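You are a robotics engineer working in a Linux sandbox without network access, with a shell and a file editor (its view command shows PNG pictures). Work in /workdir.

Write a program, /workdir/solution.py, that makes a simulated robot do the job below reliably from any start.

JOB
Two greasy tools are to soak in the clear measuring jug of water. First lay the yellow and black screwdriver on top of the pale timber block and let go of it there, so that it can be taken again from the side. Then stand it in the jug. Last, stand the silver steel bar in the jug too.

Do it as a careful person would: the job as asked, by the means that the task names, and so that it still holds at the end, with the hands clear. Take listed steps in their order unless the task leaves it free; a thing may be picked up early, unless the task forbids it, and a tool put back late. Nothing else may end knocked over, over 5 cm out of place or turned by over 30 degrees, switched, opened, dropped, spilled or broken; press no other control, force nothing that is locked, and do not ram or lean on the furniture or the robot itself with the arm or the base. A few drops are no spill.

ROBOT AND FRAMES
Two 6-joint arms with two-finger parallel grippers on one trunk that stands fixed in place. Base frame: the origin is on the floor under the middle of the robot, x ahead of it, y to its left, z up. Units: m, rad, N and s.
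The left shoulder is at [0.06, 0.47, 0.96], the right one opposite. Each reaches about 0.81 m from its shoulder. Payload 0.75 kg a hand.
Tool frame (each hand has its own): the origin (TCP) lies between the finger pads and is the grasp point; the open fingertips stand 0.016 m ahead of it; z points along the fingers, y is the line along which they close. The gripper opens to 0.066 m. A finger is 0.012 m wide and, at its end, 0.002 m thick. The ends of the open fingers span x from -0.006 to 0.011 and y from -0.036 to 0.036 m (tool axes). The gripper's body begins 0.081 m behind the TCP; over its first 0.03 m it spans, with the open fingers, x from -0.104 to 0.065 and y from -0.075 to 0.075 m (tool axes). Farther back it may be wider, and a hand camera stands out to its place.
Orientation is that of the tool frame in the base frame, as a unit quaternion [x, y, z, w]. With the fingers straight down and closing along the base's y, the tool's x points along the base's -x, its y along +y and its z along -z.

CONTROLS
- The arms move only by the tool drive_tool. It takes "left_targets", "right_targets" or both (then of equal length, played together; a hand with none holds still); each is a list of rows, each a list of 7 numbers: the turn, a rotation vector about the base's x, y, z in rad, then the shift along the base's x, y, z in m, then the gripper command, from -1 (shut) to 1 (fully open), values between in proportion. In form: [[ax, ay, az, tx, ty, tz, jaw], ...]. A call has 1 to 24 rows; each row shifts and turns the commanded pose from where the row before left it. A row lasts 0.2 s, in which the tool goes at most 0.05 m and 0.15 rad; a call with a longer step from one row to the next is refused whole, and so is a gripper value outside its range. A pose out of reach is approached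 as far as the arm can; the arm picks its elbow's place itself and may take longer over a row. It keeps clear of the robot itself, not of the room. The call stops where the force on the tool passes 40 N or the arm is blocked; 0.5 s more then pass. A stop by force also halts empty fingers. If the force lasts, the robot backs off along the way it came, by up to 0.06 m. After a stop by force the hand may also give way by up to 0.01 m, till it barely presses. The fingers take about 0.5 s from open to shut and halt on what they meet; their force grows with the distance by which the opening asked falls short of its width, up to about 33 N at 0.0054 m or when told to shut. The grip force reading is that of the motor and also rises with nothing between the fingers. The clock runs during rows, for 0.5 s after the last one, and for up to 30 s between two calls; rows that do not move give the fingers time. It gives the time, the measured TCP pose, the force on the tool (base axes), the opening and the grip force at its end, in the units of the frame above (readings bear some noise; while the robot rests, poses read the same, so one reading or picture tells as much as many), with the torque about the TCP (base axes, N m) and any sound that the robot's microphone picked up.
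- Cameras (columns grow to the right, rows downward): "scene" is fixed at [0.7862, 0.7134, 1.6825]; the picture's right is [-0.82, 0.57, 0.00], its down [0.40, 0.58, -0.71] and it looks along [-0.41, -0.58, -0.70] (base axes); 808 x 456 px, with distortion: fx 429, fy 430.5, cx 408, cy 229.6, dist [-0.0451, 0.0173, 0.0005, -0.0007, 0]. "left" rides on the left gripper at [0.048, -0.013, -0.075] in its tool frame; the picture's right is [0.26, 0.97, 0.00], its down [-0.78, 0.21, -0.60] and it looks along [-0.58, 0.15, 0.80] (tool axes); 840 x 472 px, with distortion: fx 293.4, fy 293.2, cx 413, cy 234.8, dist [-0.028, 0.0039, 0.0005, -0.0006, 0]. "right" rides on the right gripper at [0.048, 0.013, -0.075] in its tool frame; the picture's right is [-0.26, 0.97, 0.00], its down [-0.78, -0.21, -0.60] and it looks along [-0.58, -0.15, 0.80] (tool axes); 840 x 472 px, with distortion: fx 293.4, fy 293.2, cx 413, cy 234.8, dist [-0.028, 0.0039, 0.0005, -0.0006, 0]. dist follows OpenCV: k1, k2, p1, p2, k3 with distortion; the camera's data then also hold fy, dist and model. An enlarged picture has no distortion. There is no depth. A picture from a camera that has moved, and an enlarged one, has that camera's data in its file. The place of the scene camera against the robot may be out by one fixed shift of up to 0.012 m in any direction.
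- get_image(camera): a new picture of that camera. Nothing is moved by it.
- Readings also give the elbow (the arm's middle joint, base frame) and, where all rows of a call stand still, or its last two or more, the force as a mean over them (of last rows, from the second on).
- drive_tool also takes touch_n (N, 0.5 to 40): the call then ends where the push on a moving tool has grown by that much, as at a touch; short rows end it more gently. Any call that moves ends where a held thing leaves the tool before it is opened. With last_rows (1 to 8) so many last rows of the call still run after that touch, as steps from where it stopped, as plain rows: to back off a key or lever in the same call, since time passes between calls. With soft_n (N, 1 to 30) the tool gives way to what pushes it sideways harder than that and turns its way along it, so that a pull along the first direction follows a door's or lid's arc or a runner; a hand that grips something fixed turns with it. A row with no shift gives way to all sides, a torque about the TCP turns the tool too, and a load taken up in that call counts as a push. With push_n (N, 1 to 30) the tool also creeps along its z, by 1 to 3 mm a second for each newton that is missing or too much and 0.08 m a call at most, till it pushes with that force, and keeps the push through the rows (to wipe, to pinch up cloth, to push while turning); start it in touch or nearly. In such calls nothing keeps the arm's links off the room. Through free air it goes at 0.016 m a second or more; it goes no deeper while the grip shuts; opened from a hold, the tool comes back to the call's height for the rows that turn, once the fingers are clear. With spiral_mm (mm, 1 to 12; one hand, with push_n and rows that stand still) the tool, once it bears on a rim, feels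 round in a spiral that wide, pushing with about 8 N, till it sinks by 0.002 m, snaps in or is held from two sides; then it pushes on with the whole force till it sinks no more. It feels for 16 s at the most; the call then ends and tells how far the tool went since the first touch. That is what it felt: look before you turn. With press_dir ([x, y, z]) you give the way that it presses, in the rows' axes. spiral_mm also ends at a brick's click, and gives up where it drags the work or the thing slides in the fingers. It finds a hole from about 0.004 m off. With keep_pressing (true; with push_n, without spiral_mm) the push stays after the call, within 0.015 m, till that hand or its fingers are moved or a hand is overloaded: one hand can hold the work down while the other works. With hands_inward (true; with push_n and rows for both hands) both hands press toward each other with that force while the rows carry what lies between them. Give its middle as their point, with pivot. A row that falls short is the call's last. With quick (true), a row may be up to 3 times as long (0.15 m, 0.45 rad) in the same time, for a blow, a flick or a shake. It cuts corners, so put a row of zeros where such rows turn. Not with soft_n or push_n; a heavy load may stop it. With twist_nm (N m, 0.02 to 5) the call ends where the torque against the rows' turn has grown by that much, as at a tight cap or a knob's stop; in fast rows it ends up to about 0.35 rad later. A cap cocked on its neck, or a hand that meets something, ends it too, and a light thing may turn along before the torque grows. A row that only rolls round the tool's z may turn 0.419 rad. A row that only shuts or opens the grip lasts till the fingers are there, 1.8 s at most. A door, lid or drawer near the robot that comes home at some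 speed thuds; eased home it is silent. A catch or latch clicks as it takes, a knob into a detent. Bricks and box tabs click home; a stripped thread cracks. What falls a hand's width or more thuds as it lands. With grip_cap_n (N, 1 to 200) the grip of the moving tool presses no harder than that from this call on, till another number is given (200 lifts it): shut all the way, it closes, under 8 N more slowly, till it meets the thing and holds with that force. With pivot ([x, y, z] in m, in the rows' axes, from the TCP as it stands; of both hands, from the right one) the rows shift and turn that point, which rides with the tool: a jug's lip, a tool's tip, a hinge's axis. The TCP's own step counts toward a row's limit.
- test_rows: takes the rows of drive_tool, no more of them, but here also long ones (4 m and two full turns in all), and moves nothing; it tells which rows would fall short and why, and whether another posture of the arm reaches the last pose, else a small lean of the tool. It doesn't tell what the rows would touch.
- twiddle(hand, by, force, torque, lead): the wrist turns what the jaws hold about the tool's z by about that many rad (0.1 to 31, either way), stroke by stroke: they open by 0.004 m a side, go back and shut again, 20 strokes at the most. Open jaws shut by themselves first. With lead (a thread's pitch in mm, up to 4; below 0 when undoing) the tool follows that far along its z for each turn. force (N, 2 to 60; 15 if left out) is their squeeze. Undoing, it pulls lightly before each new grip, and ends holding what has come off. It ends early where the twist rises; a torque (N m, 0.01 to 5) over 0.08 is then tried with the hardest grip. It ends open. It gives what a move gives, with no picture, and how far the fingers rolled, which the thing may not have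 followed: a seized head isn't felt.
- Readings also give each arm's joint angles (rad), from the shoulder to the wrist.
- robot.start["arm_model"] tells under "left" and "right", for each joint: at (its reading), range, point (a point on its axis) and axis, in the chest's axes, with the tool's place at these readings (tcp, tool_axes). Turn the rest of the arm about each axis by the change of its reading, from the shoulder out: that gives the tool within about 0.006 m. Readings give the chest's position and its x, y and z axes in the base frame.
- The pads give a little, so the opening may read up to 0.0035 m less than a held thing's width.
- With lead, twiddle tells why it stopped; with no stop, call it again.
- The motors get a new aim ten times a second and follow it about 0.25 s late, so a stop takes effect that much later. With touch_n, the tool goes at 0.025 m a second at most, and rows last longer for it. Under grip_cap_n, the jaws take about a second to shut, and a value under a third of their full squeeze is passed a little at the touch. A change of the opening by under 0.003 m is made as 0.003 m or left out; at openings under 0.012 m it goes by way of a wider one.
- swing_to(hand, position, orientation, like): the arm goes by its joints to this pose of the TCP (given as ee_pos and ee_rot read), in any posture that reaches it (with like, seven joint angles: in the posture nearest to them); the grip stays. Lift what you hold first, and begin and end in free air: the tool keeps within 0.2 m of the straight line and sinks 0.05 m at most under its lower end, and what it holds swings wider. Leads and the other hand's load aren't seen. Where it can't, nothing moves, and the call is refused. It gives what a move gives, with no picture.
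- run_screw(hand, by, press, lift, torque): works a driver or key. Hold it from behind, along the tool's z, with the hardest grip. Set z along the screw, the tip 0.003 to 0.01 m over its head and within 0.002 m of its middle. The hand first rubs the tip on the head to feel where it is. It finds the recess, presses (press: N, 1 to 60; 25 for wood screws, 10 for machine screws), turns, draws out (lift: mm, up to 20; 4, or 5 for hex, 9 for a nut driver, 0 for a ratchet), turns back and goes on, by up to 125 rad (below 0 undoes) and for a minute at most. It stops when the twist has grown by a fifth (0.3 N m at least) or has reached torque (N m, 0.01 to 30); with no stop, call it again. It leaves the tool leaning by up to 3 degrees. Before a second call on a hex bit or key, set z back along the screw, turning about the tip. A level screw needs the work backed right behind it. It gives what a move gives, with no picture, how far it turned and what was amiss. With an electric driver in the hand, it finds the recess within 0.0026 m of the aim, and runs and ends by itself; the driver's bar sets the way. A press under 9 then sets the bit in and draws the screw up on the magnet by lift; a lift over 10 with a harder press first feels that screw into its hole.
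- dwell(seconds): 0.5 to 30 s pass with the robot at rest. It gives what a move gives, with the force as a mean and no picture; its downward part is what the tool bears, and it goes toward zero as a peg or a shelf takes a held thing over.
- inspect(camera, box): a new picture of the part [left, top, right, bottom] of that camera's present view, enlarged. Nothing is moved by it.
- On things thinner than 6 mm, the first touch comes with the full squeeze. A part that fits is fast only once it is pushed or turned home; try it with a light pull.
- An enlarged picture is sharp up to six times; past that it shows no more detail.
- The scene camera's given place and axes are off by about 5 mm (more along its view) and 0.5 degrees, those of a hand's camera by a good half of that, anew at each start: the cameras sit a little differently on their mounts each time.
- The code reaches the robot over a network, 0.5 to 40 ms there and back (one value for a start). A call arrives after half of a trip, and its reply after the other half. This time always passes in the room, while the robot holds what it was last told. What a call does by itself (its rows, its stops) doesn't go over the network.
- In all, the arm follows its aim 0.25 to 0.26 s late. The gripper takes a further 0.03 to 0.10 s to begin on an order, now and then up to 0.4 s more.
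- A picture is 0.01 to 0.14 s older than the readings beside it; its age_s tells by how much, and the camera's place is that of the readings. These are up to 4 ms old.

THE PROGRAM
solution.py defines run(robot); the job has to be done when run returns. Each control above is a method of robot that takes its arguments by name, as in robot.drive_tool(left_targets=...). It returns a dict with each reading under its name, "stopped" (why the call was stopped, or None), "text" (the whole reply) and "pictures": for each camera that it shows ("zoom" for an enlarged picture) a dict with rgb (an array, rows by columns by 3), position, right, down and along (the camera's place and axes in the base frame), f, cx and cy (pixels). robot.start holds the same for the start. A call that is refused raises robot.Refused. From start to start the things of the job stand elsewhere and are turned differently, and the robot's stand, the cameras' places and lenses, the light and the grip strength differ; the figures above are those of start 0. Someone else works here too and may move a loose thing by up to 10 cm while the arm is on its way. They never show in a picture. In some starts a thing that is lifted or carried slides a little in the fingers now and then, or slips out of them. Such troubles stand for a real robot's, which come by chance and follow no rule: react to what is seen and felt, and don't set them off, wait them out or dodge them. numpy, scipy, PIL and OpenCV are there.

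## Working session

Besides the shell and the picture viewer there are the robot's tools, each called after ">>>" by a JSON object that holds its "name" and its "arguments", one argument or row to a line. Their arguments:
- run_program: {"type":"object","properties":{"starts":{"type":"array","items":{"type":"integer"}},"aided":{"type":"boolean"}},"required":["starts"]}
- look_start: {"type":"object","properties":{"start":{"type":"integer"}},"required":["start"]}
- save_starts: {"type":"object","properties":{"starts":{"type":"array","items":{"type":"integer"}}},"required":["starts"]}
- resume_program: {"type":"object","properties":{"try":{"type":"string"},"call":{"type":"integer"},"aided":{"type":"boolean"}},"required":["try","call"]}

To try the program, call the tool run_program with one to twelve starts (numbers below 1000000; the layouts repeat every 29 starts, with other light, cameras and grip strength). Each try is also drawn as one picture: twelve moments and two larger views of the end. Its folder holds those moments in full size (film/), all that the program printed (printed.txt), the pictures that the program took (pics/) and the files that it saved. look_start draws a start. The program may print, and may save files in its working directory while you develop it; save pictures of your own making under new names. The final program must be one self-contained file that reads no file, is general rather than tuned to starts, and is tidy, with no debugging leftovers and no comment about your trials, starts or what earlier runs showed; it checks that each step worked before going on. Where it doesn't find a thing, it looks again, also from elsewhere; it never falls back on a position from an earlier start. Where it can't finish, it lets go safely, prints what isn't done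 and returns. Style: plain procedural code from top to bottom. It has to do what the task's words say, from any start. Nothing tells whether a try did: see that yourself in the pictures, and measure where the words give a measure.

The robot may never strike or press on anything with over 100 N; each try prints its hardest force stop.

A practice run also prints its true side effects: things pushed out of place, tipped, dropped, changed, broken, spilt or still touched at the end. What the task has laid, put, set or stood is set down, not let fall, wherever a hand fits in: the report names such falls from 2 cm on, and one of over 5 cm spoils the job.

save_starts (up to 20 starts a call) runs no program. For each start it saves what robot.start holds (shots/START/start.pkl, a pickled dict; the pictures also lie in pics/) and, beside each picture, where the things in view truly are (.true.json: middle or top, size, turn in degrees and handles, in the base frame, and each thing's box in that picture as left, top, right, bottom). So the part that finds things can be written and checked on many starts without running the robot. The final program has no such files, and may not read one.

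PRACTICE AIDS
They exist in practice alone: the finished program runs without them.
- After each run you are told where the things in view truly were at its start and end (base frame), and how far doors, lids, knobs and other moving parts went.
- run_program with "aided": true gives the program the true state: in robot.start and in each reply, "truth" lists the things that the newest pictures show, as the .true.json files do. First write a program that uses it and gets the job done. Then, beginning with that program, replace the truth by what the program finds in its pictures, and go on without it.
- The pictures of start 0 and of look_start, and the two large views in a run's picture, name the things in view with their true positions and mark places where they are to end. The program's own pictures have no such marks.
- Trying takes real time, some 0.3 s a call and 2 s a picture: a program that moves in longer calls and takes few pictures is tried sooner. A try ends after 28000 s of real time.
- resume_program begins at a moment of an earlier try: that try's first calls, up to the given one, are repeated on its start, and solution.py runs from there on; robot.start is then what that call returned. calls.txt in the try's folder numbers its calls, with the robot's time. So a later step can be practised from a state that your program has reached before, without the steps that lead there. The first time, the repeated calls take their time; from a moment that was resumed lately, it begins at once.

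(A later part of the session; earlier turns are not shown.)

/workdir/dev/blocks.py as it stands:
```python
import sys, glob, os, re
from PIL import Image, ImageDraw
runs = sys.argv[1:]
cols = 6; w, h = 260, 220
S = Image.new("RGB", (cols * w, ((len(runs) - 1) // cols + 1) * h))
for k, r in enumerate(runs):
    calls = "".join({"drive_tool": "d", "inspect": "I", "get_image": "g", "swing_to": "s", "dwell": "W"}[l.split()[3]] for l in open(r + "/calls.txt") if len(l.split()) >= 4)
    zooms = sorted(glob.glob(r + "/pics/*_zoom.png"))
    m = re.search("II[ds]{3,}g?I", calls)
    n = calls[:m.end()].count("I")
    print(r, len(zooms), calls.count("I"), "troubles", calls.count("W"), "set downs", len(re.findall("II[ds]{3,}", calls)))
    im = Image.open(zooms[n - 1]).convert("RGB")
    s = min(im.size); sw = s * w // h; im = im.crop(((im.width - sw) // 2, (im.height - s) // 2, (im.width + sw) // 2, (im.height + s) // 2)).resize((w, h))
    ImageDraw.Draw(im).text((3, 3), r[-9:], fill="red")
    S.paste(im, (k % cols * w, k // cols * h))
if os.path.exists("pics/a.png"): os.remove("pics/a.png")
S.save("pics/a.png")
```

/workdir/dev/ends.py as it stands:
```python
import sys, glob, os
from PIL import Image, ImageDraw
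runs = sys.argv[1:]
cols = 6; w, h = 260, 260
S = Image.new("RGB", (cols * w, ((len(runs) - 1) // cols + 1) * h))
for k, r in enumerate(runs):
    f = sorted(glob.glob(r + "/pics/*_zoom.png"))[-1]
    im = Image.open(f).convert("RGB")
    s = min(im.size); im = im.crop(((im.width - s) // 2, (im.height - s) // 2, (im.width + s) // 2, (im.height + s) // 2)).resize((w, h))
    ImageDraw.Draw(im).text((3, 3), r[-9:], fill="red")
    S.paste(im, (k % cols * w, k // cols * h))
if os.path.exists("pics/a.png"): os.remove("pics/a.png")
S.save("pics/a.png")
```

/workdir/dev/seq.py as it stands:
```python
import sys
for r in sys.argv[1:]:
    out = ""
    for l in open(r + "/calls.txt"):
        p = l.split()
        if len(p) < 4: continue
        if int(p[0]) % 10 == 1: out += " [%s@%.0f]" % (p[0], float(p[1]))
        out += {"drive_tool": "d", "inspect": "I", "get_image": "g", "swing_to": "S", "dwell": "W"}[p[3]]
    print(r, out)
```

View /workdir/pics/ends039.png

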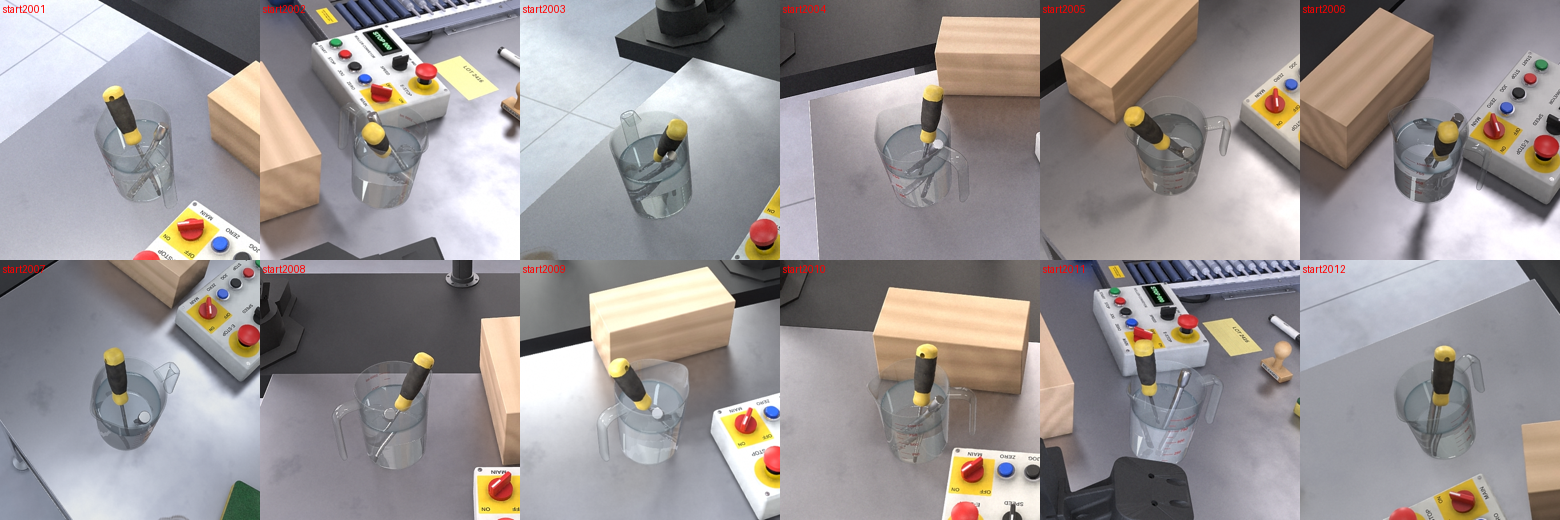

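View /workdir/pics/blocks039.png

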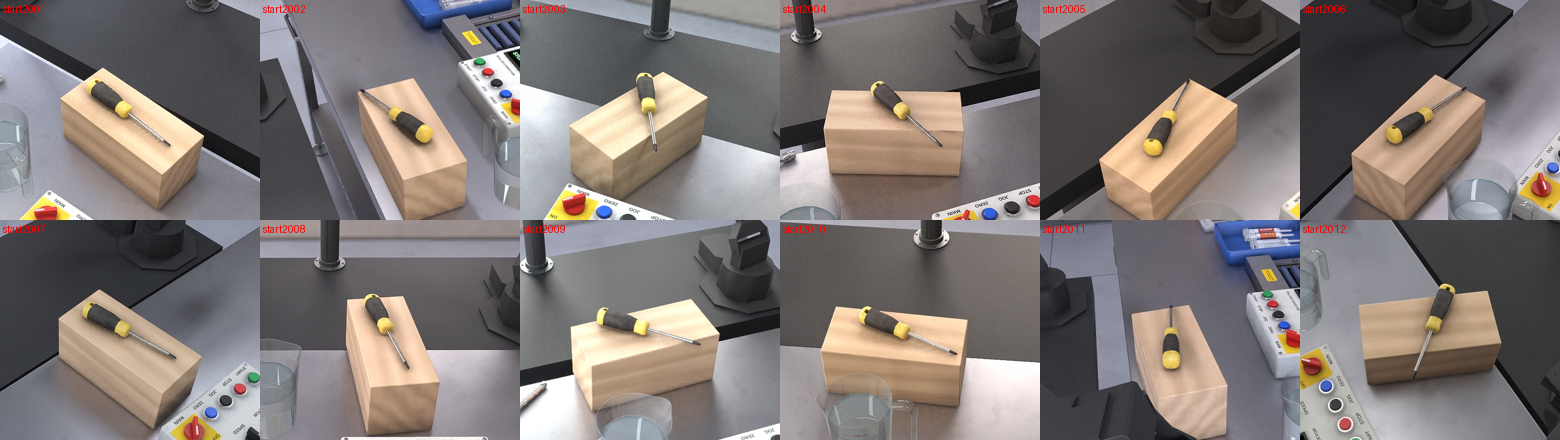

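>>> {"name": "run_program", "arguments": {
  "starts": [2013,2014,2015,2016,2017,2018,2019,2020,2021]
}}

```text
start 2013: the program ran to its end; ended at 398 s after 196 calls; force stops 0; side effects: none; picture: runs/040_start2013/film.png
truly, at the start (base frame, m): cross screwdriver middle [0.349, 0.323, 0.875], turned 139.0 degrees; small pale timber block middle [0.341, 0.027, 0.92], turned -116.0 degrees; measuring jug middle [0.551, -0.038, 0.932], turned 69.0 degrees; extension bar middle [0.407, -0.244, 0.869], turned -160.0 degrees; conveyor start button middle [0.532, 0.27, 0.929], slid to -0.0 (shut 0.0, open 0.004); conveyor stop button middle [0.532, 0.228, 0.929], slid to -0.0 (shut 0.0, open 0.004); jog button middle [0.532, 0.186, 0.929], slid to -0.0 (shut 0.0, open 0.004); syringe plunger middle [0.63, 0.572, 0.876], slid to -0.0 (shut 0.0, open 0.066)
truly, at the end (base frame, m): cross screwdriver middle [0.544, -0.061, 0.951], turned 67.0 degrees; small pale timber block middle [0.341, 0.027, 0.92], turned -116.0 degrees; measuring jug middle [0.551, -0.038, 0.932], turned 69.0 degrees; extension bar middle [0.545, -0.035, 0.93], turned -11.0 degrees; conveyor start button middle [0.532, 0.27, 0.929], slid to -0.0 (shut 0.0, open 0.004); conveyor stop button middle [0.532, 0.228, 0.929], slid to -0.0 (shut 0.0, open 0.004)
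truly, parts that move: conveyor start button slides from 0 (shut) to 4 (open) mm: -0 at the start, -0 to -0 on the way, -0 at the end; conveyor stop button slides from 0 (shut) to 4 (open) mm: -0 at the start, -0 to -0 on the way, -0 at the end; jog button slides from 0 (shut) to 4 (open) mm: -0 at the start, -0 to -0 on the way, -0 at the end; syringe plunger slides from 0 (shut) to 66 (open) mm: -0 at the start, -0 to -0 on the way, -0 at the end; counter zero button slides from 0 (shut) to 4 (open) mm: -0 at the start, -0 to -0 on the way, -0 at the end; line main switch turns from 0 (shut) to 90 (open) degrees: 90 at the start, 90 to 90 on the way, 90 at the end; speed dial turns from 0 (shut) to 100 (open) degrees: 50 at the start, 50 to 50 on the way, 50 at the end; conveyor emergency stop slides from 0 (shut) to 8 (open) mm: 0 at the start, 0 to 0 on the way, 0 at the end

start 2014: the program ran to its end; ended at 380 s after 187 calls; force stops 0; side effects: none; picture: runs/040_start2014/film.png
truly, at the start (base frame, m): cross screwdriver middle [0.269, 0.242, 0.875], turned 85.0 degrees; small pale timber block middle [0.332, -0.013, 0.92], turned -98.0 degrees; measuring jug middle [0.557, -0.115, 0.932], turned -98.0 degrees; extension bar middle [0.28, -0.246, 0.869], turned 142.0 degrees; conveyor stop button middle [0.532, 0.228, 0.929], slid to -0.0 (shut 0.0, open 0.004)
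truly, at the end (base frame, m): cross screwdriver middle [0.554, -0.101, 0.954], turned 46.0 degrees; small pale timber block middle [0.332, -0.013, 0.92], turned -98.0 degrees; measuring jug middle [0.557, -0.115, 0.932], turned -98.0 degrees; extension bar middle [0.582, -0.092, 0.932], turned 122.0 degrees; syringe plunger middle [0.63, 0.571, 0.876], slid to -0.0 (shut 0.0, open 0.066); conveyor stop button middle [0.532, 0.228, 0.929], slid to -0.0 (shut 0.0, open 0.004); syringe plunger middle [0.633, 0.603, 0.876], slid to -0.0 (shut 0.0, open 0.066); syringe middle [0.651, 0.571, 0.875], turned -98.0 degrees
truly, parts that move: conveyor stop button slides from 0 (shut) to 4 (open) mm: -0 at the start, -0 to -0 on the way, -0 at the end; syringe plunger slides from 0 (shut) to 66 (open) mm: -0 at the start, -0 to -0 on the way, -0 at the end; speed dial turns from 0 (shut) to 100 (open) degrees: 50 at the start, 50 to 50 on the way, 50 at the end; conveyor emergency stop slides from 0 (shut) to 8 (open) mm: 0 at the start, 0 to 0 on the way, 0 at the end; loading table right drawer slides from 0 (shut) to 340 (open) mm: 0 at the start, 0 to 0 on the way, 0 at the end; counter zero button slides from 0 (shut) to 4 (open) mm: -0 at the start, -0 to -0 on the way, -0 at the end; line main switch turns from 0 (shut) to 90 (open) degrees: 90 at the start, 90 to 90 on the way, 90 at the end; conveyor start button slides from 0 (shut) to 4 (open) mm: -0 at the start, -0 to -0 on the way, -0 at the end
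Trying again: the bar slipped out of the fingers.

start 2015: the program ran to its end; ended at 457 s after 210 calls; force stops 0; side effects: none; picture: runs/040_start2015/film.png
truly, at the start (base frame, m): cross screwdriver middle [0.391, 0.403, 0.875], turned -65.0 degrees; small pale timber block middle [0.355, 0.101, 0.92], turned -176.0 degrees; measuring jug middle [0.583, -0.095, 0.932], turned 29.0 degrees; extension bar middle [0.327, -0.217, 0.869], turned -153.0 degrees; counter zero button middle [0.532, 0.144, 0.929], slid to -0.0 (shut 0.0, open 0.004); jog button middle [0.532, 0.186, 0.929], slid to -0.0 (shut 0.0, open 0.004); line main switch middle [0.538, 0.092, 0.932], turned to 90.0 degrees (shut 0.0, open 90.0); conveyor stop button middle [0.532, 0.228, 0.929], slid to -0.0 (shut 0.0, open 0.004); conveyor start button middle [0.532, 0.27, 0.929], slid to -0.0 (shut 0.0, open 0.004); speed dial middle [0.617, 0.16, 0.933], turned to 50.0 degrees (shut 0.0, open 100.0)
truly, at the end (base frame, m): cross screwdriver middle [0.572, -0.137, 0.964], turned 71.0 degrees; small pale timber block middle [0.355, 0.101, 0.92], turned -176.0 degrees; measuring jug middle [0.583, -0.095, 0.932], turned 29.0 degrees; extension bar middle [0.583, -0.073, 0.938], turned -87.0 degrees; conveyor start button middle [0.532, 0.27, 0.929], slid to -0.0 (shut 0.0, open 0.004); conveyor stop button middle [0.532, 0.228, 0.929], slid to -0.0 (shut 0.0, open 0.004)
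truly, parts that move: counter zero button slides from 0 (shut) to 4 (open) mm: -0 at the start, -0 to -0 on the way, -0 at the end; jog button slides from 0 (shut) to 4 (open) mm: -0 at the start, -0 to -0 on the way, -0 at the end; line main switch turns from 0 (shut) to 90 (open) degrees: 90 at the start, 90 to 90 on the way, 90 at the end; conveyor stop button slides from 0 (shut) to 4 (open) mm: -0 at the start, -0 to -0 on the way, -0 at the end; conveyor start button slides from 0 (shut) to 4 (open) mm: -0 at the start, -0 to -0 on the way, -0 at the end; speed dial turns from 0 (shut) to 100 (open) degrees: 50 at the start, 50 to 50 on the way, 50 at the end; conveyor emergency stop slides from 0 (shut) to 8 (open) mm: 0 at the start, 0 to 0 on the way, 0 at the end; loading table right drawer slides from 0 (shut) to 340 (open) mm: 0 at the start, 0 to 0 on the way, 0 at the end
Trying again: the bar is no longer where it was.

start 2016: the program ran to its end; ended at 397 s after 187 calls; force stops 0; side effects: none; picture: runs/040_start2016/film.png
truly, at the start (base frame, m): cross screwdriver middle [0.271, 0.434, 0.875], turned 140.0 degrees; small pale timber block middle [0.307, 0.2, 0.92], turned 169.0 degrees; measuring jug middle [0.434, 0.007, 0.932], turned -19.0 degrees; extension bar middle [0.265, -0.118, 0.869], turned -168.0 degrees; counter zero button middle [0.532, 0.244, 0.929], slid to -0.0 (shut 0.0, open 0.004); line main switch middle [0.538, 0.192, 0.932], turned to 90.0 degrees (shut 0.0, open 90.0); jog button middle [0.532, 0.286, 0.929], slid to -0.0 (shut 0.0, open 0.004); conveyor stop button middle [0.532, 0.328, 0.929], slid to -0.0 (shut 0.0, open 0.004); conveyor start button middle [0.532, 0.37, 0.929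], slid to -0.0 (shut 0.0, open 0.004); speed dial middle [0.617, 0.26, 0.933], turned to 50.0 degrees (shut 0.0, open 100.0); conveyor emergency stop middle [0.63, 0.192, 0.951], slid to 0.0 (shut 0.0, open 0.008)
truly, at the end (base frame, m): cross screwdriver middle [0.414, 0.009, 0.953], turned 25.0 degrees; small pale timber block middle [0.307, 0.2, 0.92], turned 169.0 degrees; measuring jug middle [0.434, 0.007, 0.932], turned -19.0 degrees; extension bar middle [0.432, 0.016, 0.928], turned 129.0 degrees; conveyor start button middle [0.532, 0.37, 0.929], slid to -0.0 (shut 0.0, open 0.004); conveyor stop button middle [0.532, 0.328, 0.929], slid to -0.0 (shut 0.0, open 0.004); jog button middle [0.532, 0.286, 0.929], slid to -0.0 (shut 0.0, open 0.004); counter zero button middle [0.532, 0.244, 0.929], slid to -0.0 (shut 0.0, open 0.004)
truly, parts that move: counter zero button slides from 0 (shut) to 4 (open) mm: -0 at the start, -0 to -0 on the way, -0 at the end; line main switch turns from 0 (shut) to 90 (open) degrees: 90 at the start, 90 to 90 on the way, 90 at the end; jog button slides from 0 (shut) to 4 (open) mm: -0 at the start, -0 to -0 on the way, -0 at the end; conveyor stop button slides from 0 (shut) to 4 (open) mm: -0 at the start, -0 to -0 on the way, -0 at the end; conveyor start button slides from 0 (shut) to 4 (open) mm: -0 at the start, -0 to -0 on the way, -0 at the end; speed dial turns from 0 (shut) to 100 (open) degrees: 50 at the start, 50 to 50 on the way, 50 at the end; conveyor emergency stop slides from 0 (shut) to 8 (open) mm: 0 at the start, 0 to 0 on the way, 0 at the end; loading table right drawer slides from 0 (shut) to 340 (open) mm: 0 at the start, 0 to 0 on the way, 0 at the end

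start 2017: the program ran to its end; ended at 321 s after 153 calls; force stops 0; side effects: none; picture: runs/040_start2017/film.png
truly, at the start (base frame, m): cross screwdriver middle [0.243, 0.448, 0.875], turned -98.0 degrees; small pale timber block middle [0.334, 0.088, 0.92], turned -103.0 degrees; measuring jug middle [0.538, -0.027, 0.932], turned -53.0 degrees; extension bar middle [0.36, -0.272, 0.869], turned -67.0 degrees; jog button middle [0.532, 0.186, 0.929], slid to -0.0 (shut 0.0, open 0.004); conveyor stop button middle [0.532, 0.228, 0.929], slid to -0.0 (shut 0.0, open 0.004); counter zero button middle [0.532, 0.144, 0.929], slid to -0.0 (shut 0.0, open 0.004); conveyor start button middle [0.532, 0.27, 0.929], slid to -0.0 (shut 0.0, open 0.004); line main switch middle [0.538, 0.092, 0.932], turned to 90.0 degrees (shut 0.0, open 90.0); speed dial middle [0.617, 0.16, 0.933], turned to 50.0 degrees (shut 0.0, open 100.0); conveyor emergency stop middle [0.63, 0.092, 0.951], slid to 0.0 (shut 0.0, open 0.008)
truly, at the end (base frame, m): cross screwdriver middle [0.524, -0.016, 0.954], turned 45.0 degrees; small pale timber block middle [0.334, 0.088, 0.92], turned -103.0 degrees; measuring jug middle [0.538, -0.027, 0.932], turned -53.0 degrees; extension bar middle [0.527, 0.011, 0.939], turned -106.0 degrees; conveyor start button middle [0.532, 0.27, 0.929], slid to -0.0 (shut 0.0, open 0.004); syringe plunger middle [0.63, 0.572, 0.876], slid to -0.0 (shut 0.0, open 0.066); syringe plunger middle [0.633, 0.603, 0.876], slid to -0.0 (shut 0.0, open 0.066)
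truly, parts that move: jog button slides from 0 (shut) to 4 (open) mm: -0 at the start, -0 to -0 on the way, -0 at the end; conveyor stop button slides from 0 (shut) to 4 (open) mm: -0 at the start, -0 to -0 on the way, -0 at the end; counter zero button slides from 0 (shut) to 4 (open) mm: -0 at the start, -0 to -0 on the way, -0 at the end; conveyor start button slides from 0 (shut) to 4 (open) mm: -0 at the start, -0 to -0 on the way, -0 at the end; line main switch turns from 0 (shut) to 90 (open) degrees: 90 at the start, 90 to 90 on the way, 90 at the end; speed dial turns from 0 (shut) to 100 (open) degrees: 50 at the start, 50 to 50 on the way, 50 at the end; conveyor emergency stop slides from 0 (shut) to 8 (open) mm: 0 at the start, 0 to 0 on the way, 0 at the end; syringe plunger slides from 0 (shut) to 66 (open) mm: -0 at the start, -0 to -0 on the way, -0 at the end
Trying again: the bar is no longer where it was.

start 2018: the program ran to its end; ended at 316 s after 151 calls; force stops 1, the hardest at 40 N; side effects: none; picture: runs/040_start2018/film.png
truly, at the start (base frame, m): cross screwdriver middle [0.433, 0.217, 0.875], turned -43.0 degrees; small pale timber block middle [0.356, -0.028, 0.92], turned -73.0 degrees; measuring jug middle [0.656, -0.118, 0.932], turned 52.0 degrees; extension bar middle [0.392, -0.293, 0.869], turned 12.0 degrees; conveyor start button middle [0.582, 0.27, 0.929], slid to -0.0 (shut 0.0, open 0.004)
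truly, at the end (base frame, m): cross screwdriver middle [0.642, -0.133, 0.953], turned 37.0 degrees; small pale timber block middle [0.356, -0.028, 0.92], turned -73.0 degrees; measuring jug middle [0.656, -0.118, 0.932], turned 52.0 degrees; extension bar middle [0.657, -0.111, 0.931], turned -42.0 degrees; conveyor start button middle [0.582, 0.27, 0.929], slid to -0.0 (shut 0.0, open 0.004)
truly, parts that move: conveyor start button slides from 0 (shut) to 4 (open) mm: -0 at the start, -0 to -0 on the way, -0 at the end; conveyor stop button slides from 0 (shut) to 4 (open) mm: -0 at the start, -0 to -0 on the way, -0 at the end; jog button slides from 0 (shut) to 4 (open) mm: -0 at the start, -0 to -0 on the way, -0 at the end; counter zero button slides from 0 (shut) to 4 (open) mm: -0 at the start, -0 to -0 on the way, -0 at the end; line main switch turns from 0 (shut) to 90 (open) degrees: 90 at the start, 90 to 90 on the way, 90 at the end; speed dial turns from 0 (shut) to 100 (open) degrees: 50 at the start, 50 to 50 on the way, 50 at the end; conveyor emergency stop slides from 0 (shut) to 8 (open) mm: 0 at the start, 0 to 0 on the way, 0 at the end; loading table right drawer slides from 0 (shut) to 340 (open) mm: 0 at the start, 0 to 0 on the way, 0 at the end

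start 2019: the program ran to its end; ended at 338 s after 153 calls; force stops 0; side effects: none; picture: runs/040_start2019/film.png
truly, at the start (base frame, m): cross screwdriver middle [0.484, 0.278, 0.875], turned 155.0 degrees; small pale timber block middle [0.439, 0.005, 0.92], turned 2.0 degrees; measuring jug middle [0.688, -0.129, 0.932], turned 125.0 degrees; extension bar middle [0.477, -0.288, 0.869], turned 14.0 degrees
truly, at the end (base frame, m): cross screwdriver middle [0.692, -0.152, 0.95], turned 95.0 degrees; small pale timber block middle [0.439, 0.005, 0.92], turned 2.0 degrees; measuring jug middle [0.688, -0.129, 0.932], turned 125.0 degrees; extension bar middle [0.694, -0.12, 0.932], turned -166.0 degrees
truly, parts that move: conveyor start button slides from 0 (shut) to 4 (open) mm: -0 at the start, -0 to -0 on the way, -0 at the end; conveyor stop button slides from 0 (shut) to 4 (open) mm: -0 at the start, -0 to -0 on the way, -0 at the end; jog button slides from 0 (shut) to 4 (open) mm: -0 at the start, -0 to -0 on the way, -0 at the end; counter zero button slides from 0 (shut) to 4 (open) mm: -0 at the start, -0 to -0 on the way, -0 at the end; line main switch turns from 0 (shut) to 90 (open) degrees: 90 at the start, 90 to 90 on the way, 90 at the end; speed dial turns from 0 (shut) to 100 (open) degrees: 50 at the start, 50 to 50 on the way, 50 at the end; conveyor emergency stop slides from 0 (shut) to 8 (open) mm: 0 at the start, 0 to 0 on the way, 0 at the end; loading table right drawer slides from 0 (shut) to 340 (open) mm: 0 at the start, 0 to 0 on the way, 0 at the end

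start 2020: the program ran to its end; ended at 385 s after 178 calls; force stops 0; side effects: none; picture: runs/040_start2020/film.png
truly, at the start (base frame, m): cross screwdriver middle [0.46, 0.407, 0.875], turned 98.0 degrees; small pale timber block middle [0.321, 0.047, 0.92], turned -95.0 degrees; measuring jug middle [0.619, -0.084, 0.932], turned -11.0 degrees; extension bar middle [0.388, -0.181, 0.869], turned -164.0 degrees; counter zero button middle [0.532, 0.194, 0.929], slid to -0.0 (shut 0.0, open 0.004); jog button middle [0.532, 0.236, 0.929], slid to -0.0 (shut 0.0, open 0.004); line main switch middle [0.538, 0.142, 0.932], turned to 90.0 degrees (shut 0.0, open 90.0); conveyor stop button middle [0.532, 0.278, 0.929], slid to -0.0 (shut 0.0, open 0.004); conveyor start button middle [0.532, 0.32, 0.929], slid to -0.0 (shut 0.0, open 0.004); speed dial middle [0.617, 0.21, 0.933], turned to 50.0 degrees (shut 0.0, open 100.0); conveyor emergency stop middle [0.63, 0.142, 0.951], slid to 0.0 (shut 0.0, open 0.008)
truly, at the end (base frame, m): cross screwdriver middle [0.606, -0.087, 0.954], turned 50.0 degrees; small pale timber block middle [0.321, 0.047, 0.92], turned -95.0 degrees; measuring jug middle [0.619, -0.084, 0.932], turned -11.0 degrees; extension bar middle [0.615, -0.069, 0.93], turned 148.0 degrees; conveyor start button middle [0.532, 0.32, 0.929], slid to -0.0 (shut 0.0, open 0.004); conveyor stop button middle [0.532, 0.278, 0.929], slid to -0.0 (shut 0.0, open 0.004); jog button middle [0.532, 0.236, 0.929], slid to -0.0 (shut 0.0, open 0.004)
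truly, parts that move: counter zero button slides from 0 (shut) to 4 (open) mm: -0 at the start, -0 to -0 on the way, -0 at the end; jog button slides from 0 (shut) to 4 (open) mm: -0 at the start, -0 to -0 on the way, -0 at the end; line main switch turns from 0 (shut) to 90 (open) degrees: 90 at the start, 90 to 90 on the way, 90 at the end; conveyor stop button slides from 0 (shut) to 4 (open) mm: -0 at the start, -0 to -0 on the way, -0 at the end; conveyor start button slides from 0 (shut) to 4 (open) mm: -0 at the start, -0 to -0 on the way, -0 at the end; speed dial turns from 0 (shut) to 100 (open) degrees: 50 at the start, 50 to 50 on the way, 50 at the end; conveyor emergency stop slides from 0 (shut) to 8 (open) mm: 0 at the start, 0 to 0 on the way, 0 at the end; loading table right drawer slides from 0 (shut) to 340 (open) mm: 0 at the start, 0 to 0 on the way, 0 at the end

start 2021: the program ran to its end; ended at 314 s after 151 calls; force stops 0; side effects: none; picture: runs/040_start2021/film.png
truly, at the start (base frame, m): cross screwdriver middle [0.337, 0.388, 0.875], turned 28.0 degrees; small pale timber block middle [0.395, 0.063, 0.92], turned 175.0 degrees; measuring jug middle [0.535, -0.129, 0.932], turned 136.0 degrees; extension bar middle [0.28, -0.275, 0.869], turned -101.0 degrees; conveyor start button middle [0.582, 0.27, 0.929], slid to -0.0 (shut 0.0, open 0.004); conveyor stop button middle [0.582, 0.228, 0.929], slid to -0.0 (shut 0.0, open 0.004)
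truly, at the end (base frame, m): cross screwdriver middle [0.554, -0.153, 0.951], turned 69.0 degrees; small pale timber block middle [0.395, 0.063, 0.92], turned 175.0 degrees; measuring jug middle [0.536, -0.129, 0.932], turned 136.0 degrees; extension bar middle [0.558, -0.126, 0.93], turned 145.0 degrees
truly, parts that move: conveyor start button slides from 0 (shut) to 4 (open) mm: -0 at the start, -0 to -0 on the way, -0 at the end; conveyor stop button slides from 0 (shut) to 4 (open) mm: -0 at the start, -0 to -0 on the way, -0 at the end; jog button slides from 0 (shut) to 4 (open) mm: -0 at the start, -0 to -0 on the way, -0 at the end; counter zero button slides from 0 (shut) to 4 (open) mm: -0 at the start, -0 to -0 on the way, -0 at the end; line main switch turns from 0 (shut) to 90 (open) degrees: 90 at the start, 90 to 90 on the way, 90 at the end; speed dial turns from 0 (shut) to 100 (open) degrees: 50 at the start, 50 to 50 on the way, 50 at the end; conveyor emergency stop slides from 0 (shut) to 8 (open) mm: 0 at the start, 0 to 0 on the way, 0 at the end; loading table right drawer slides from 0 (shut) to 340 (open) mm: 0 at the start, 0 to 0 on the way, 0 at the end
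```

>>> {"name": "run_program", "arguments": {
  "starts": [2022,2023,2024,2025,2026,2027,2028,2029]
}}

```text
start 2022: the program ran to its end; ended at 343 s after 162 calls; force stops 0; side effects: none; picture: runs/041_start2022/film.png
truly, at the start (base frame, m): cross screwdriver middle [0.321, 0.347, 0.875], turned 175.0 degrees; small pale timber block middle [0.318, 0.072, 0.92], turned 88.0 degrees; measuring jug middle [0.596, -0.178, 0.932], turned -33.0 degrees; extension bar middle [0.27, -0.285, 0.869], turned -47.0 degrees; counter zero button middle [0.532, 0.144, 0.929], slid to -0.0 (shut 0.0, open 0.004); line main switch middle [0.538, 0.092, 0.932], turned to 90.0 degrees (shut 0.0, open 90.0); jog button middle [0.532, 0.186, 0.929], slid to -0.0 (shut 0.0, open 0.004); conveyor stop button middle [0.532, 0.228, 0.929], slid to -0.0 (shut 0.0, open 0.004); conveyor start button middle [0.532, 0.27, 0.929], slid to -0.0 (shut 0.0, open 0.004); speed dial middle [0.617, 0.16, 0.933], turned to 50.0 degrees (shut 0.0, open 100.0); conveyor emergency stop middle [0.63, 0.092, 0.951], slid to 0.0 (shut 0.0, open 0.008)
truly, at the end (base frame, m): cross screwdriver middle [0.578, -0.181, 0.951], turned 100.0 degrees; small pale timber block middle [0.318, 0.072, 0.92], turned 88.0 degrees; measuring jug middle [0.596, -0.178, 0.932], turned -33.0 degrees; extension bar middle [0.596, -0.171, 0.928], turned 104.0 degrees; conveyor start button middle [0.532, 0.27, 0.929], slid to -0.0 (shut 0.0, open 0.004); conveyor stop button middle [0.532, 0.228, 0.929], slid to -0.0 (shut 0.0, open 0.004)
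truly, parts that move: counter zero button slides from 0 (shut) to 4 (open) mm: -0 at the start, -0 to -0 on the way, -0 at the end; line main switch turns from 0 (shut) to 90 (open) degrees: 90 at the start, 90 to 90 on the way, 90 at the end; jog button slides from 0 (shut) to 4 (open) mm: -0 at the start, -0 to -0 on the way, -0 at the end; conveyor stop button slides from 0 (shut) to 4 (open) mm: -0 at the start, -0 to -0 on the way, -0 at the end; conveyor start button slides from 0 (shut) to 4 (open) mm: -0 at the start, -0 to -0 on the way, -0 at the end; speed dial turns from 0 (shut) to 100 (open) degrees: 50 at the start, 50 to 50 on the way, 50 at the end; conveyor emergency stop slides from 0 (shut) to 8 (open) mm: 0 at the start, 0 to 0 on the way, 0 at the end; syringe plunger slides from 0 (shut) to 66 (open) mm: -0 at the start, -0 to -0 on the way, -0 at the end
Trying again: the screwdriver is no longer where it was.

start 2023: the program ran to its end; ended at 401 s after 184 calls; force stops 0; side effects: none; picture: runs/041_start2023/film.png
truly, at the start (base frame, m): cross screwdriver middle [0.414, 0.396, 0.875], turned 79.0 degrees; small pale timber block middle [0.346, 0.089, 0.92], turned 72.0 degrees; measuring jug middle [0.569, -0.042, 0.932], turned -18.0 degrees; extension bar middle [0.297, -0.241, 0.869], turned -122.0 degrees; counter zero button middle [0.532, 0.194, 0.929], slid to -0.0 (shut 0.0, open 0.004); jog button middle [0.532, 0.236, 0.929], slid to -0.0 (shut 0.0, open 0.004); line main switch middle [0.538, 0.142, 0.932], turned to 90.0 degrees (shut 0.0, open 90.0); conveyor stop button middle [0.532, 0.278, 0.929], slid to -0.0 (shut 0.0, open 0.004); conveyor start button middle [0.532, 0.32, 0.929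], slid to -0.0 (shut 0.0, open 0.004); speed dial middle [0.617, 0.21, 0.933], turned to 50.0 degrees (shut 0.0, open 100.0); conveyor emergency stop middle [0.63, 0.142, 0.951], slid to 0.0 (shut 0.0, open 0.008)
truly, at the end (base frame, m): cross screwdriver middle [0.544, -0.037, 0.95], turned -6.0 degrees; small pale timber block middle [0.346, 0.089, 0.92], turned 72.0 degrees; measuring jug middle [0.569, -0.042, 0.932], turned -17.0 degrees; extension bar middle [0.568, -0.039, 0.929], turned 101.0 degrees; conveyor start button middle [0.532, 0.32, 0.929], slid to -0.0 (shut 0.0, open 0.004); conveyor stop button middle [0.532, 0.278, 0.929], slid to -0.0 (shut 0.0, open 0.004); jog button middle [0.532, 0.236, 0.929], slid to -0.0 (shut 0.0, open 0.004); syringe plunger middle [0.63, 0.622, 0.876], slid to -0.0 (shut 0.0, open 0.066)
truly, parts that move: counter zero button slides from 0 (shut) to 4 (open) mm: -0 at the start, -0 to -0 on the way, -0 at the end; jog button slides from 0 (shut) to 4 (open) mm: -0 at the start, -0 to -0 on the way, -0 at the end; line main switch turns from 0 (shut) to 90 (open) degrees: 90 at the start, 90 to 90 on the way, 90 at the end; conveyor stop button slides from 0 (shut) to 4 (open) mm: -0 at the start, -0 to -0 on the way, -0 at the end; conveyor start button slides from 0 (shut) to 4 (open) mm: -0 at the start, -0 to -0 on the way, -0 at the end; speed dial turns from 0 (shut) to 100 (open) degrees: 50 at the start, 50 to 50 on the way, 50 at the end; conveyor emergency stop slides from 0 (shut) to 8 (open) mm: 0 at the start, 0 to 0 on the way, 0 at the end; syringe plunger slides from 0 (shut) to 66 (open) mm: -0 at the start, -0 to -0 on the way, -0 at the end

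start 2024: the program ran to its end; ended at 321 s after 149 calls; force stops 0; side effects: none; picture: runs/041_start2024/film.png
truly, at the start (base frame, m): cross screwdriver middle [0.302, 0.414, 0.875], turned -146.0 degrees; small pale timber block middle [0.302, -0.03, 0.92], turned 96.0 degrees; measuring jug middle [0.58, -0.052, 0.932], turned -69.0 degrees; extension bar middle [0.302, -0.204, 0.869], turned 12.0 degrees; counter zero button middle [0.532, 0.144, 0.929], slid to -0.0 (shut 0.0, open 0.004); jog button middle [0.532, 0.186, 0.929], slid to -0.0 (shut 0.0, open 0.004); line main switch middle [0.538, 0.092, 0.932], turned to 90.0 degrees (shut 0.0, open 90.0); conveyor stop button middle [0.532, 0.228, 0.929], slid to -0.0 (shut 0.0, open 0.004); conveyor start button middle [0.532, 0.27, 0.929], slid to -0.0 (shut 0.0, open 0.004); speed dial middle [0.617, 0.16, 0.933], turned to 50.0 degrees (shut 0.0, open 100.0); conveyor emergency stop middle [0.63, 0.092, 0.951], slid to 0.0 (shut 0.0, open 0.008)
truly, at the end (base frame, m): cross screwdriver middle [0.582, -0.073, 0.963], turned 76.0 degrees; small pale timber block middle [0.302, -0.03, 0.92], turned 96.0 degrees; measuring jug middle [0.58, -0.052, 0.932], turned -69.0 degrees; extension bar middle [0.592, -0.016, 0.938], turned -166.0 degrees; conveyor start button middle [0.532, 0.27, 0.929], slid to -0.0 (shut 0.0, open 0.004); syringe plunger middle [0.633, 0.603, 0.876], slid to -0.0 (shut 0.0, open 0.066); conveyor stop button middle [0.532, 0.228, 0.929], slid to -0.0 (shut 0.0, open 0.004)
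truly, parts that move: counter zero button slides from 0 (shut) to 4 (open) mm: -0 at the start, -0 to -0 on the way, -0 at the end; jog button slides from 0 (shut) to 4 (open) mm: -0 at the start, -0 to -0 on the way, -0 at the end; line main switch turns from 0 (shut) to 90 (open) degrees: 90 at the start, 90 to 90 on the way, 90 at the end; conveyor stop button slides from 0 (shut) to 4 (open) mm: -0 at the start, -0 to -0 on the way, -0 at the end; conveyor start button slides from 0 (shut) to 4 (open) mm: -0 at the start, -0 to -0 on the way, -0 at the end; speed dial turns from 0 (shut) to 100 (open) degrees: 50 at the start, 50 to 50 on the way, 50 at the end; conveyor emergency stop slides from 0 (shut) to 8 (open) mm: 0 at the start, 0 to 0 on the way, 0 at the end; syringe plunger slides from 0 (shut) to 66 (open) mm: -0 at the start, -0 to -0 on the way, -0 at the end

start 2025: the program ran to its end; ended at 338 s after 152 calls; force stops 1, the hardest at 40 N; side effects: none; picture: runs/041_start2025/film.png
truly, at the start (base frame, m): cross screwdriver middle [0.381, 0.33, 0.875], turned -5.0 degrees; small pale timber block middle [0.343, 0.135, 0.92], turned 101.0 degrees; measuring jug middle [0.589, -0.036, 0.932], turned -156.0 degrees; extension bar middle [0.465, -0.256, 0.869], turned 4.0 degrees; line main switch middle [0.538, 0.142, 0.932], turned to 90.0 degrees (shut 0.0, open 90.0); counter zero button middle [0.532, 0.194, 0.929], slid to -0.0 (shut 0.0, open 0.004); jog button middle [0.532, 0.236, 0.929], slid to -0.0 (shut 0.0, open 0.004); conveyor stop button middle [0.532, 0.278, 0.929], slid to -0.0 (shut 0.0, open 0.004); conveyor start button middle [0.532, 0.32, 0.929], slid to -0.0 (shut 0.0, open 0.004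); conveyor emergency stop middle [0.63, 0.142, 0.951], slid to 0.0 (shut 0.0, open 0.008)
truly, at the end (base frame, m): cross screwdriver middle [0.6, -0.036, 0.953], turned 38.0 degrees; small pale timber block middle [0.343, 0.135, 0.92], turned 101.0 degrees; measuring jug middle [0.587, -0.034, 0.932], turned -158.0 degrees; extension bar middle [0.565, -0.008, 0.939], turned 15.0 degrees; conveyor start button middle [0.532, 0.32, 0.929], slid to -0.0 (shut 0.0, open 0.004); conveyor stop button middle [0.532, 0.278, 0.929], slid to -0.0 (shut 0.0, open 0.004)
truly, parts that move: line main switch turns from 0 (shut) to 90 (open) degrees: 90 at the start, 90 to 90 on the way, 90 at the end; counter zero button slides from 0 (shut) to 4 (open) mm: -0 at the start, -0 to -0 on the way, -0 at the end; jog button slides from 0 (shut) to 4 (open) mm: -0 at the start, -0 to -0 on the way, -0 at the end; conveyor stop button slides from 0 (shut) to 4 (open) mm: -0 at the start, -0 to -0 on the way, -0 at the end; conveyor start button slides from 0 (shut) to 4 (open) mm: -0 at the start, -0 to -0 on the way, -0 at the end; conveyor emergency stop slides from 0 (shut) to 8 (open) mm: 0 at the start, 0 to 0 on the way, 0 at the end; speed dial turns from 0 (shut) to 100 (open) degrees: 50 at the start, 50 to 50 on the way, 50 at the end; loading table right drawer slides from 0 (shut) to 340 (open) mm: 0 at the start, 0 to 0 on the way, 0 at the end

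start 2026: the program ran to its end; ended at 506 s after 248 calls; force stops 0; side effects: none; picture: runs/041_start2026/film.png
truly, at the start (base frame, m): cross screwdriver middle [0.418, 0.389, 0.875], turned 48.0 degrees; small pale timber block middle [0.358, 0.105, 0.92], turned -124.0 degrees; measuring jug middle [0.602, -0.009, 0.932], turned 67.0 degrees; extension bar middle [0.4, -0.251, 0.869], turned -158.0 degrees; line main switch middle [0.588, 0.142, 0.932], turned to 90.0 degrees (shut 0.0, open 90.0); counter zero button middle [0.582, 0.194, 0.929], slid to -0.0 (shut 0.0, open 0.004); jog button middle [0.582, 0.236, 0.929], slid to -0.0 (shut 0.0, open 0.004); conveyor stop button middle [0.582, 0.278, 0.929], slid to -0.0 (shut 0.0, open 0.004)
truly, at the end (base frame, m): cross screwdriver middle [0.583, -0.026, 0.951], turned -20.0 degrees; small pale timber block middle [0.358, 0.105, 0.92], turned -124.0 degrees; measuring jug middle [0.602, -0.009, 0.932], turned 67.0 degrees; extension bar middle [0.609, -0.037, 0.928], turned 61.0 degrees; conveyor start button middle [0.582, 0.32, 0.929], slid to -0.0 (shut 0.0, open 0.004); conveyor stop button middle [0.582, 0.278, 0.929], slid to -0.0 (shut 0.0, open 0.004)
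truly, parts that move: line main switch turns from 0 (shut) to 90 (open) degrees: 90 at the start, 90 to 90 on the way, 90 at the end; counter zero button slides from 0 (shut) to 4 (open) mm: -0 at the start, -0 to -0 on the way, -0 at the end; jog button slides from 0 (shut) to 4 (open) mm: -0 at the start, -0 to -0 on the way, -0 at the end; conveyor stop button slides from 0 (shut) to 4 (open) mm: -0 at the start, -0 to -0 on the way, -0 at the end; conveyor start button slides from 0 (shut) to 4 (open) mm: -0 at the start, -0 to -0 on the way, -0 at the end; speed dial turns from 0 (shut) to 100 (open) degrees: 50 at the start, 50 to 50 on the way, 50 at the end; conveyor emergency stop slides from 0 (shut) to 8 (open) mm: 0 at the start, 0 to 0 on the way, 0 at the end; loading table right drawer slides from 0 (shut) to 340 (open) mm: 0 at the start, 0 to 0 on the way, 0 at the end
Trying again: the screwdriver slipped out of the fingers.
Trying again: the screwdriver slipped out of the fingers.
Trying again: the bar slipped out of the fingers.

start 2027: the program ran to its end; ended at 390 s after 190 calls; force stops 0; side effects: none; picture: runs/041_start2027/film.png
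truly, at the start (base frame, m): cross screwdriver middle [0.398, 0.412, 0.875], turned 162.0 degrees; small pale timber block middle [0.335, 0.209, 0.92], turned 34.0 degrees; measuring jug middle [0.538, -0.17, 0.932], turned -71.0 degrees; extension bar middle [0.331, -0.248, 0.869], turned -143.0 degrees; counter zero button middle [0.532, 0.194, 0.929], slid to -0.0 (shut 0.0, open 0.004); jog button middle [0.532, 0.236, 0.929], slid to -0.0 (shut 0.0, open 0.004); line main switch middle [0.538, 0.142, 0.932], turned to 90.0 degrees (shut 0.0, open 90.0); conveyor stop button middle [0.532, 0.278, 0.929], slid to -0.0 (shut 0.0, open 0.004); conveyor start button middle [0.532, 0.32, 0.929], slid to -0.0 (shut 0.0, open 0.004); speed dial middle [0.617, 0.21, 0.933], turned to 50.0 degrees (shut 0.0, open 100.0); conveyor emergency stop middle [0.63, 0.142, 0.951], slid to 0.0 (shut 0.0, open 0.008)
truly, at the end (base frame, m): cross screwdriver middle [0.544, -0.167, 0.952], turned 76.0 degrees; small pale timber block middle [0.335, 0.209, 0.92], turned 33.0 degrees; measuring jug middle [0.538, -0.17, 0.932], turned -71.0 degrees; extension bar middle [0.545, -0.135, 0.937], turned -157.0 degrees; conveyor start button middle [0.532, 0.32, 0.929], slid to -0.0 (shut 0.0, open 0.004); conveyor stop button middle [0.532, 0.278, 0.929], slid to -0.0 (shut 0.0, open 0.004); jog button middle [0.532, 0.236, 0.929], slid to -0.0 (shut 0.0, open 0.004)
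truly, parts that move: counter zero button slides from 0 (shut) to 4 (open) mm: -0 at the start, -0 to -0 on the way, -0 at the end; jog button slides from 0 (shut) to 4 (open) mm: -0 at the start, -0 to -0 on the way, -0 at the end; line main switch turns from 0 (shut) to 90 (open) degrees: 90 at the start, 90 to 90 on the way, 90 at the end; conveyor stop button slides from 0 (shut) to 4 (open) mm: -0 at the start, -0 to -0 on the way, -0 at the end; conveyor start button slides from 0 (shut) to 4 (open) mm: -0 at the start, -0 to -0 on the way, -0 at the end; speed dial turns from 0 (shut) to 100 (open) degrees: 50 at the start, 50 to 50 on the way, 50 at the end; conveyor emergency stop slides from 0 (shut) to 8 (open) mm: 0 at the start, 0 to 0 on the way, 0 at the end; loading table right drawer slides from 0 (shut) to 340 (open) mm: 0 at the start, 0 to 0 on the way, 0 at the end

start 2028: the program ran to its end; ended at 495 s after 226 calls; force stops 0; side effects: none; picture: runs/041_start2028/film.png
truly, at the start (base frame, m): cross screwdriver middle [0.454, 0.338, 0.875], turned -60.0 degrees; small pale timber block middle [0.405, -0.036, 0.92], turned 100.0 degrees; measuring jug middle [0.691, -0.133, 0.932], turned -144.0 degrees; extension bar middle [0.394, -0.319, 0.869], turned -110.0 degrees
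truly, at the end (base frame, m): cross screwdriver middle [0.681, -0.13, 0.953], turned -56.0 degrees; small pale timber block middle [0.405, -0.036, 0.92], turned 100.0 degrees; measuring jug middle [0.691, -0.133, 0.932], turned -144.0 degrees; extension bar middle [0.7, -0.144, 0.929], turned 7.0 degrees
truly, parts that move: conveyor start button slides from 0 (shut) to 4 (open) mm: -0 at the start, -0 to -0 on the way, -0 at the end; conveyor stop button slides from 0 (shut) to 4 (open) mm: -0 at the start, -0 to -0 on the way, -0 at the end; jog button slides from 0 (shut) to 4 (open) mm: -0 at the start, -0 to -0 on the way, -0 at the end; counter zero button slides from 0 (shut) to 4 (open) mm: -0 at the start, -0 to -0 on the way, -0 at the end; line main switch turns from 0 (shut) to 90 (open) degrees: 90 at the start, 90 to 90 on the way, 90 at the end; speed dial turns from 0 (shut) to 100 (open) degrees: 50 at the start, 50 to 50 on the way, 50 at the end; loading table right drawer slides from 0 (shut) to 340 (open) mm: 0 at the start, 0 to 0 on the way, 0 at the end; conveyor emergency stop slides from 0 (shut) to 8 (open) mm: 0 at the start, 0 to 0 on the way, 0 at the end
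Trying again: the screwdriver is no longer where it was.
Trying again: the bar slipped out of the fingers.

start 2029: the program ran to its end; ended at 322 s after 156 calls; force stops 0; side effects: none; picture: runs/041_start2029/film.png
truly, at the start (base frame, m): cross screwdriver middle [0.409, 0.321, 0.875], turned 40.0 degrees; small pale timber block middle [0.34, 0.142, 0.92], turned 2.0 degrees; measuring jug middle [0.559, -0.112, 0.932], turned -53.0 degrees; extension bar middle [0.331, -0.176, 0.869], turned 145.0 degrees; jog button middle [0.532, 0.186, 0.929], slid to -0.0 (shut 0.0, open 0.004); conveyor stop button middle [0.532, 0.228, 0.929], slid to -0.0 (shut 0.0, open 0.004); counter zero button middle [0.532, 0.144, 0.929], slid to -0.0 (shut 0.0, open 0.004); conveyor start button middle [0.532, 0.27, 0.929], slid to -0.0 (shut 0.0, open 0.004); line main switch middle [0.538, 0.092, 0.932], turned to 90.0 degrees (shut 0.0, open 90.0); speed dial middle [0.617, 0.16, 0.933], turned to 50.0 degrees (shut 0.0, open 100.0); conveyor emergency stop middle [0.63, 0.092, 0.951], slid to 0.0 (shut 0.0, open 0.008)
truly, at the end (base frame, m): cross screwdriver middle [0.553, -0.108, 0.952], turned 67.0 degrees; small pale timber block middle [0.34, 0.142, 0.92], turned 2.0 degrees; measuring jug middle [0.559, -0.112, 0.932], turned -53.0 degrees; extension bar middle [0.566, -0.08, 0.933], turned 156.0 degrees; conveyor start button middle [0.532, 0.27, 0.929], slid to -0.0 (shut 0.0, open 0.004); syringe plunger middle [0.633, 0.603, 0.876], slid to -0.0 (shut 0.0, open 0.066)
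truly, parts that move: jog button slides from 0 (shut) to 4 (open) mm: -0 at the start, -0 to -0 on the way, -0 at the end; conveyor stop button slides from 0 (shut) to 4 (open) mm: -0 at the start, -0 to -0 on the way, -0 at the end; counter zero button slides from 0 (shut) to 4 (open) mm: -0 at the start, -0 to -0 on the way, -0 at the end; conveyor start button slides from 0 (shut) to 4 (open) mm: -0 at the start, -0 to -0 on the way, -0 at the end; line main switch turns from 0 (shut) to 90 (open) degrees: 90 at the start, 90 to 90 on the way, 90 at the end; speed dial turns from 0 (shut) to 100 (open) degrees: 50 at the start, 50 to 50 on the way, 50 at the end; conveyor emergency stop slides from 0 (shut) to 8 (open) mm: 0 at the start, 0 to 0 on the way, 0 at the end; syringe plunger slides from 0 (shut) to 66 (open) mm: -0 at the start, -0 to -0 on the way, -0 at the end
```

```bash
cd /workdir && python dev/ends.py runs/04[01]_* && cp pics/a.png pics/ends040.png && python dev/blocks.py runs/04[01]_* >/dev/null && cp pics/a.png pics/blocks040.png; python dev/seq.py runs/040_start2018 runs/041_start2025; for r in runs/039_* runs/04[01]_*; do echo $r slips $(grep -c "slipped" $r/printed.txt) moved $(grep -c "no longer" $r/printed.txt) notdone $(grep -c "Not done" $r/printed.txt); done | awk '{s+=$3; if($3>0)n++; m+=($5>0); d+=$7} END {print NR" tries, slips "s" in "n" tries, moved in "m", not done "d}'
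```

```text
runs/040_start2018  [1@1]SdSdgIddgd [11@20]gdgddgddgd [21@43]gdgdgddggI [31@66]dgdIddgddg [41@85]dgddddgIgd [51@100]gIddgIgdII [61@119]ddddIdgddd [71@151]dgddgddddd [81@164]gIgdgIddgI [91@179]gdIIdddddg [101@211]dddgdIIdgd [111@236]dgdgddddgI [121@249]gdgIddgIgd [131@272]gIgdIIdddS [141@290]Sdddgdddgd [151@316]I
runs/041_start2025  [1@1]SdSdgIddgd [11@21]gdgdgddgdg [21@46]dgdgddggId [31@69]dgddIdgddg [41@88]dgdddddgIg [51@106]ddgIddgIgd [61@126]IIddddIddg [71@157]ddddgdgddd [81@176]ddgIgdgIdd [91@194]gIgdIIdddd [101@221]dgdddgdIId [111@241]gddgdgddSS [121@260]dddgIgddgI [131@285]dddgIgdIId [141@307]dddddgdddg [151@338]dI
29 tries, slips 8 in 5 tries, moved in 9, not done 0
Traceback (most recent call last):
  File "/workdir/dev/blocks.py", line 10, in <module>
    n = calls[:m.end()].count("I")
               ^^^^^
AttributeError: 'NoneType' object has no attribute 'end'
```

View /workdir/pics/ends040.png

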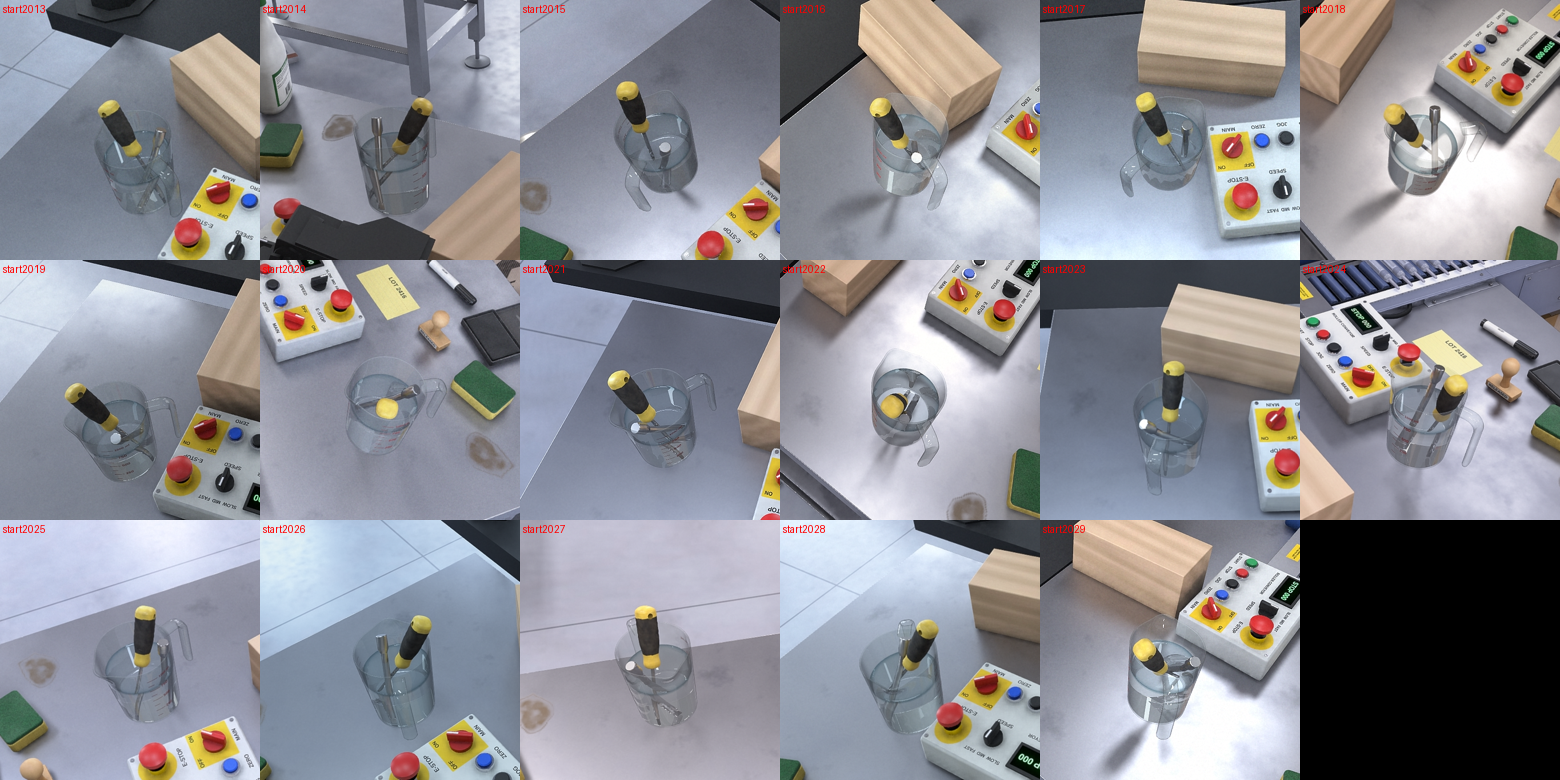

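View /workdir/pics/blocks040.png

```text
The path /workdir/pics/blocks040.png does not exist. Please provide a valid path.
```

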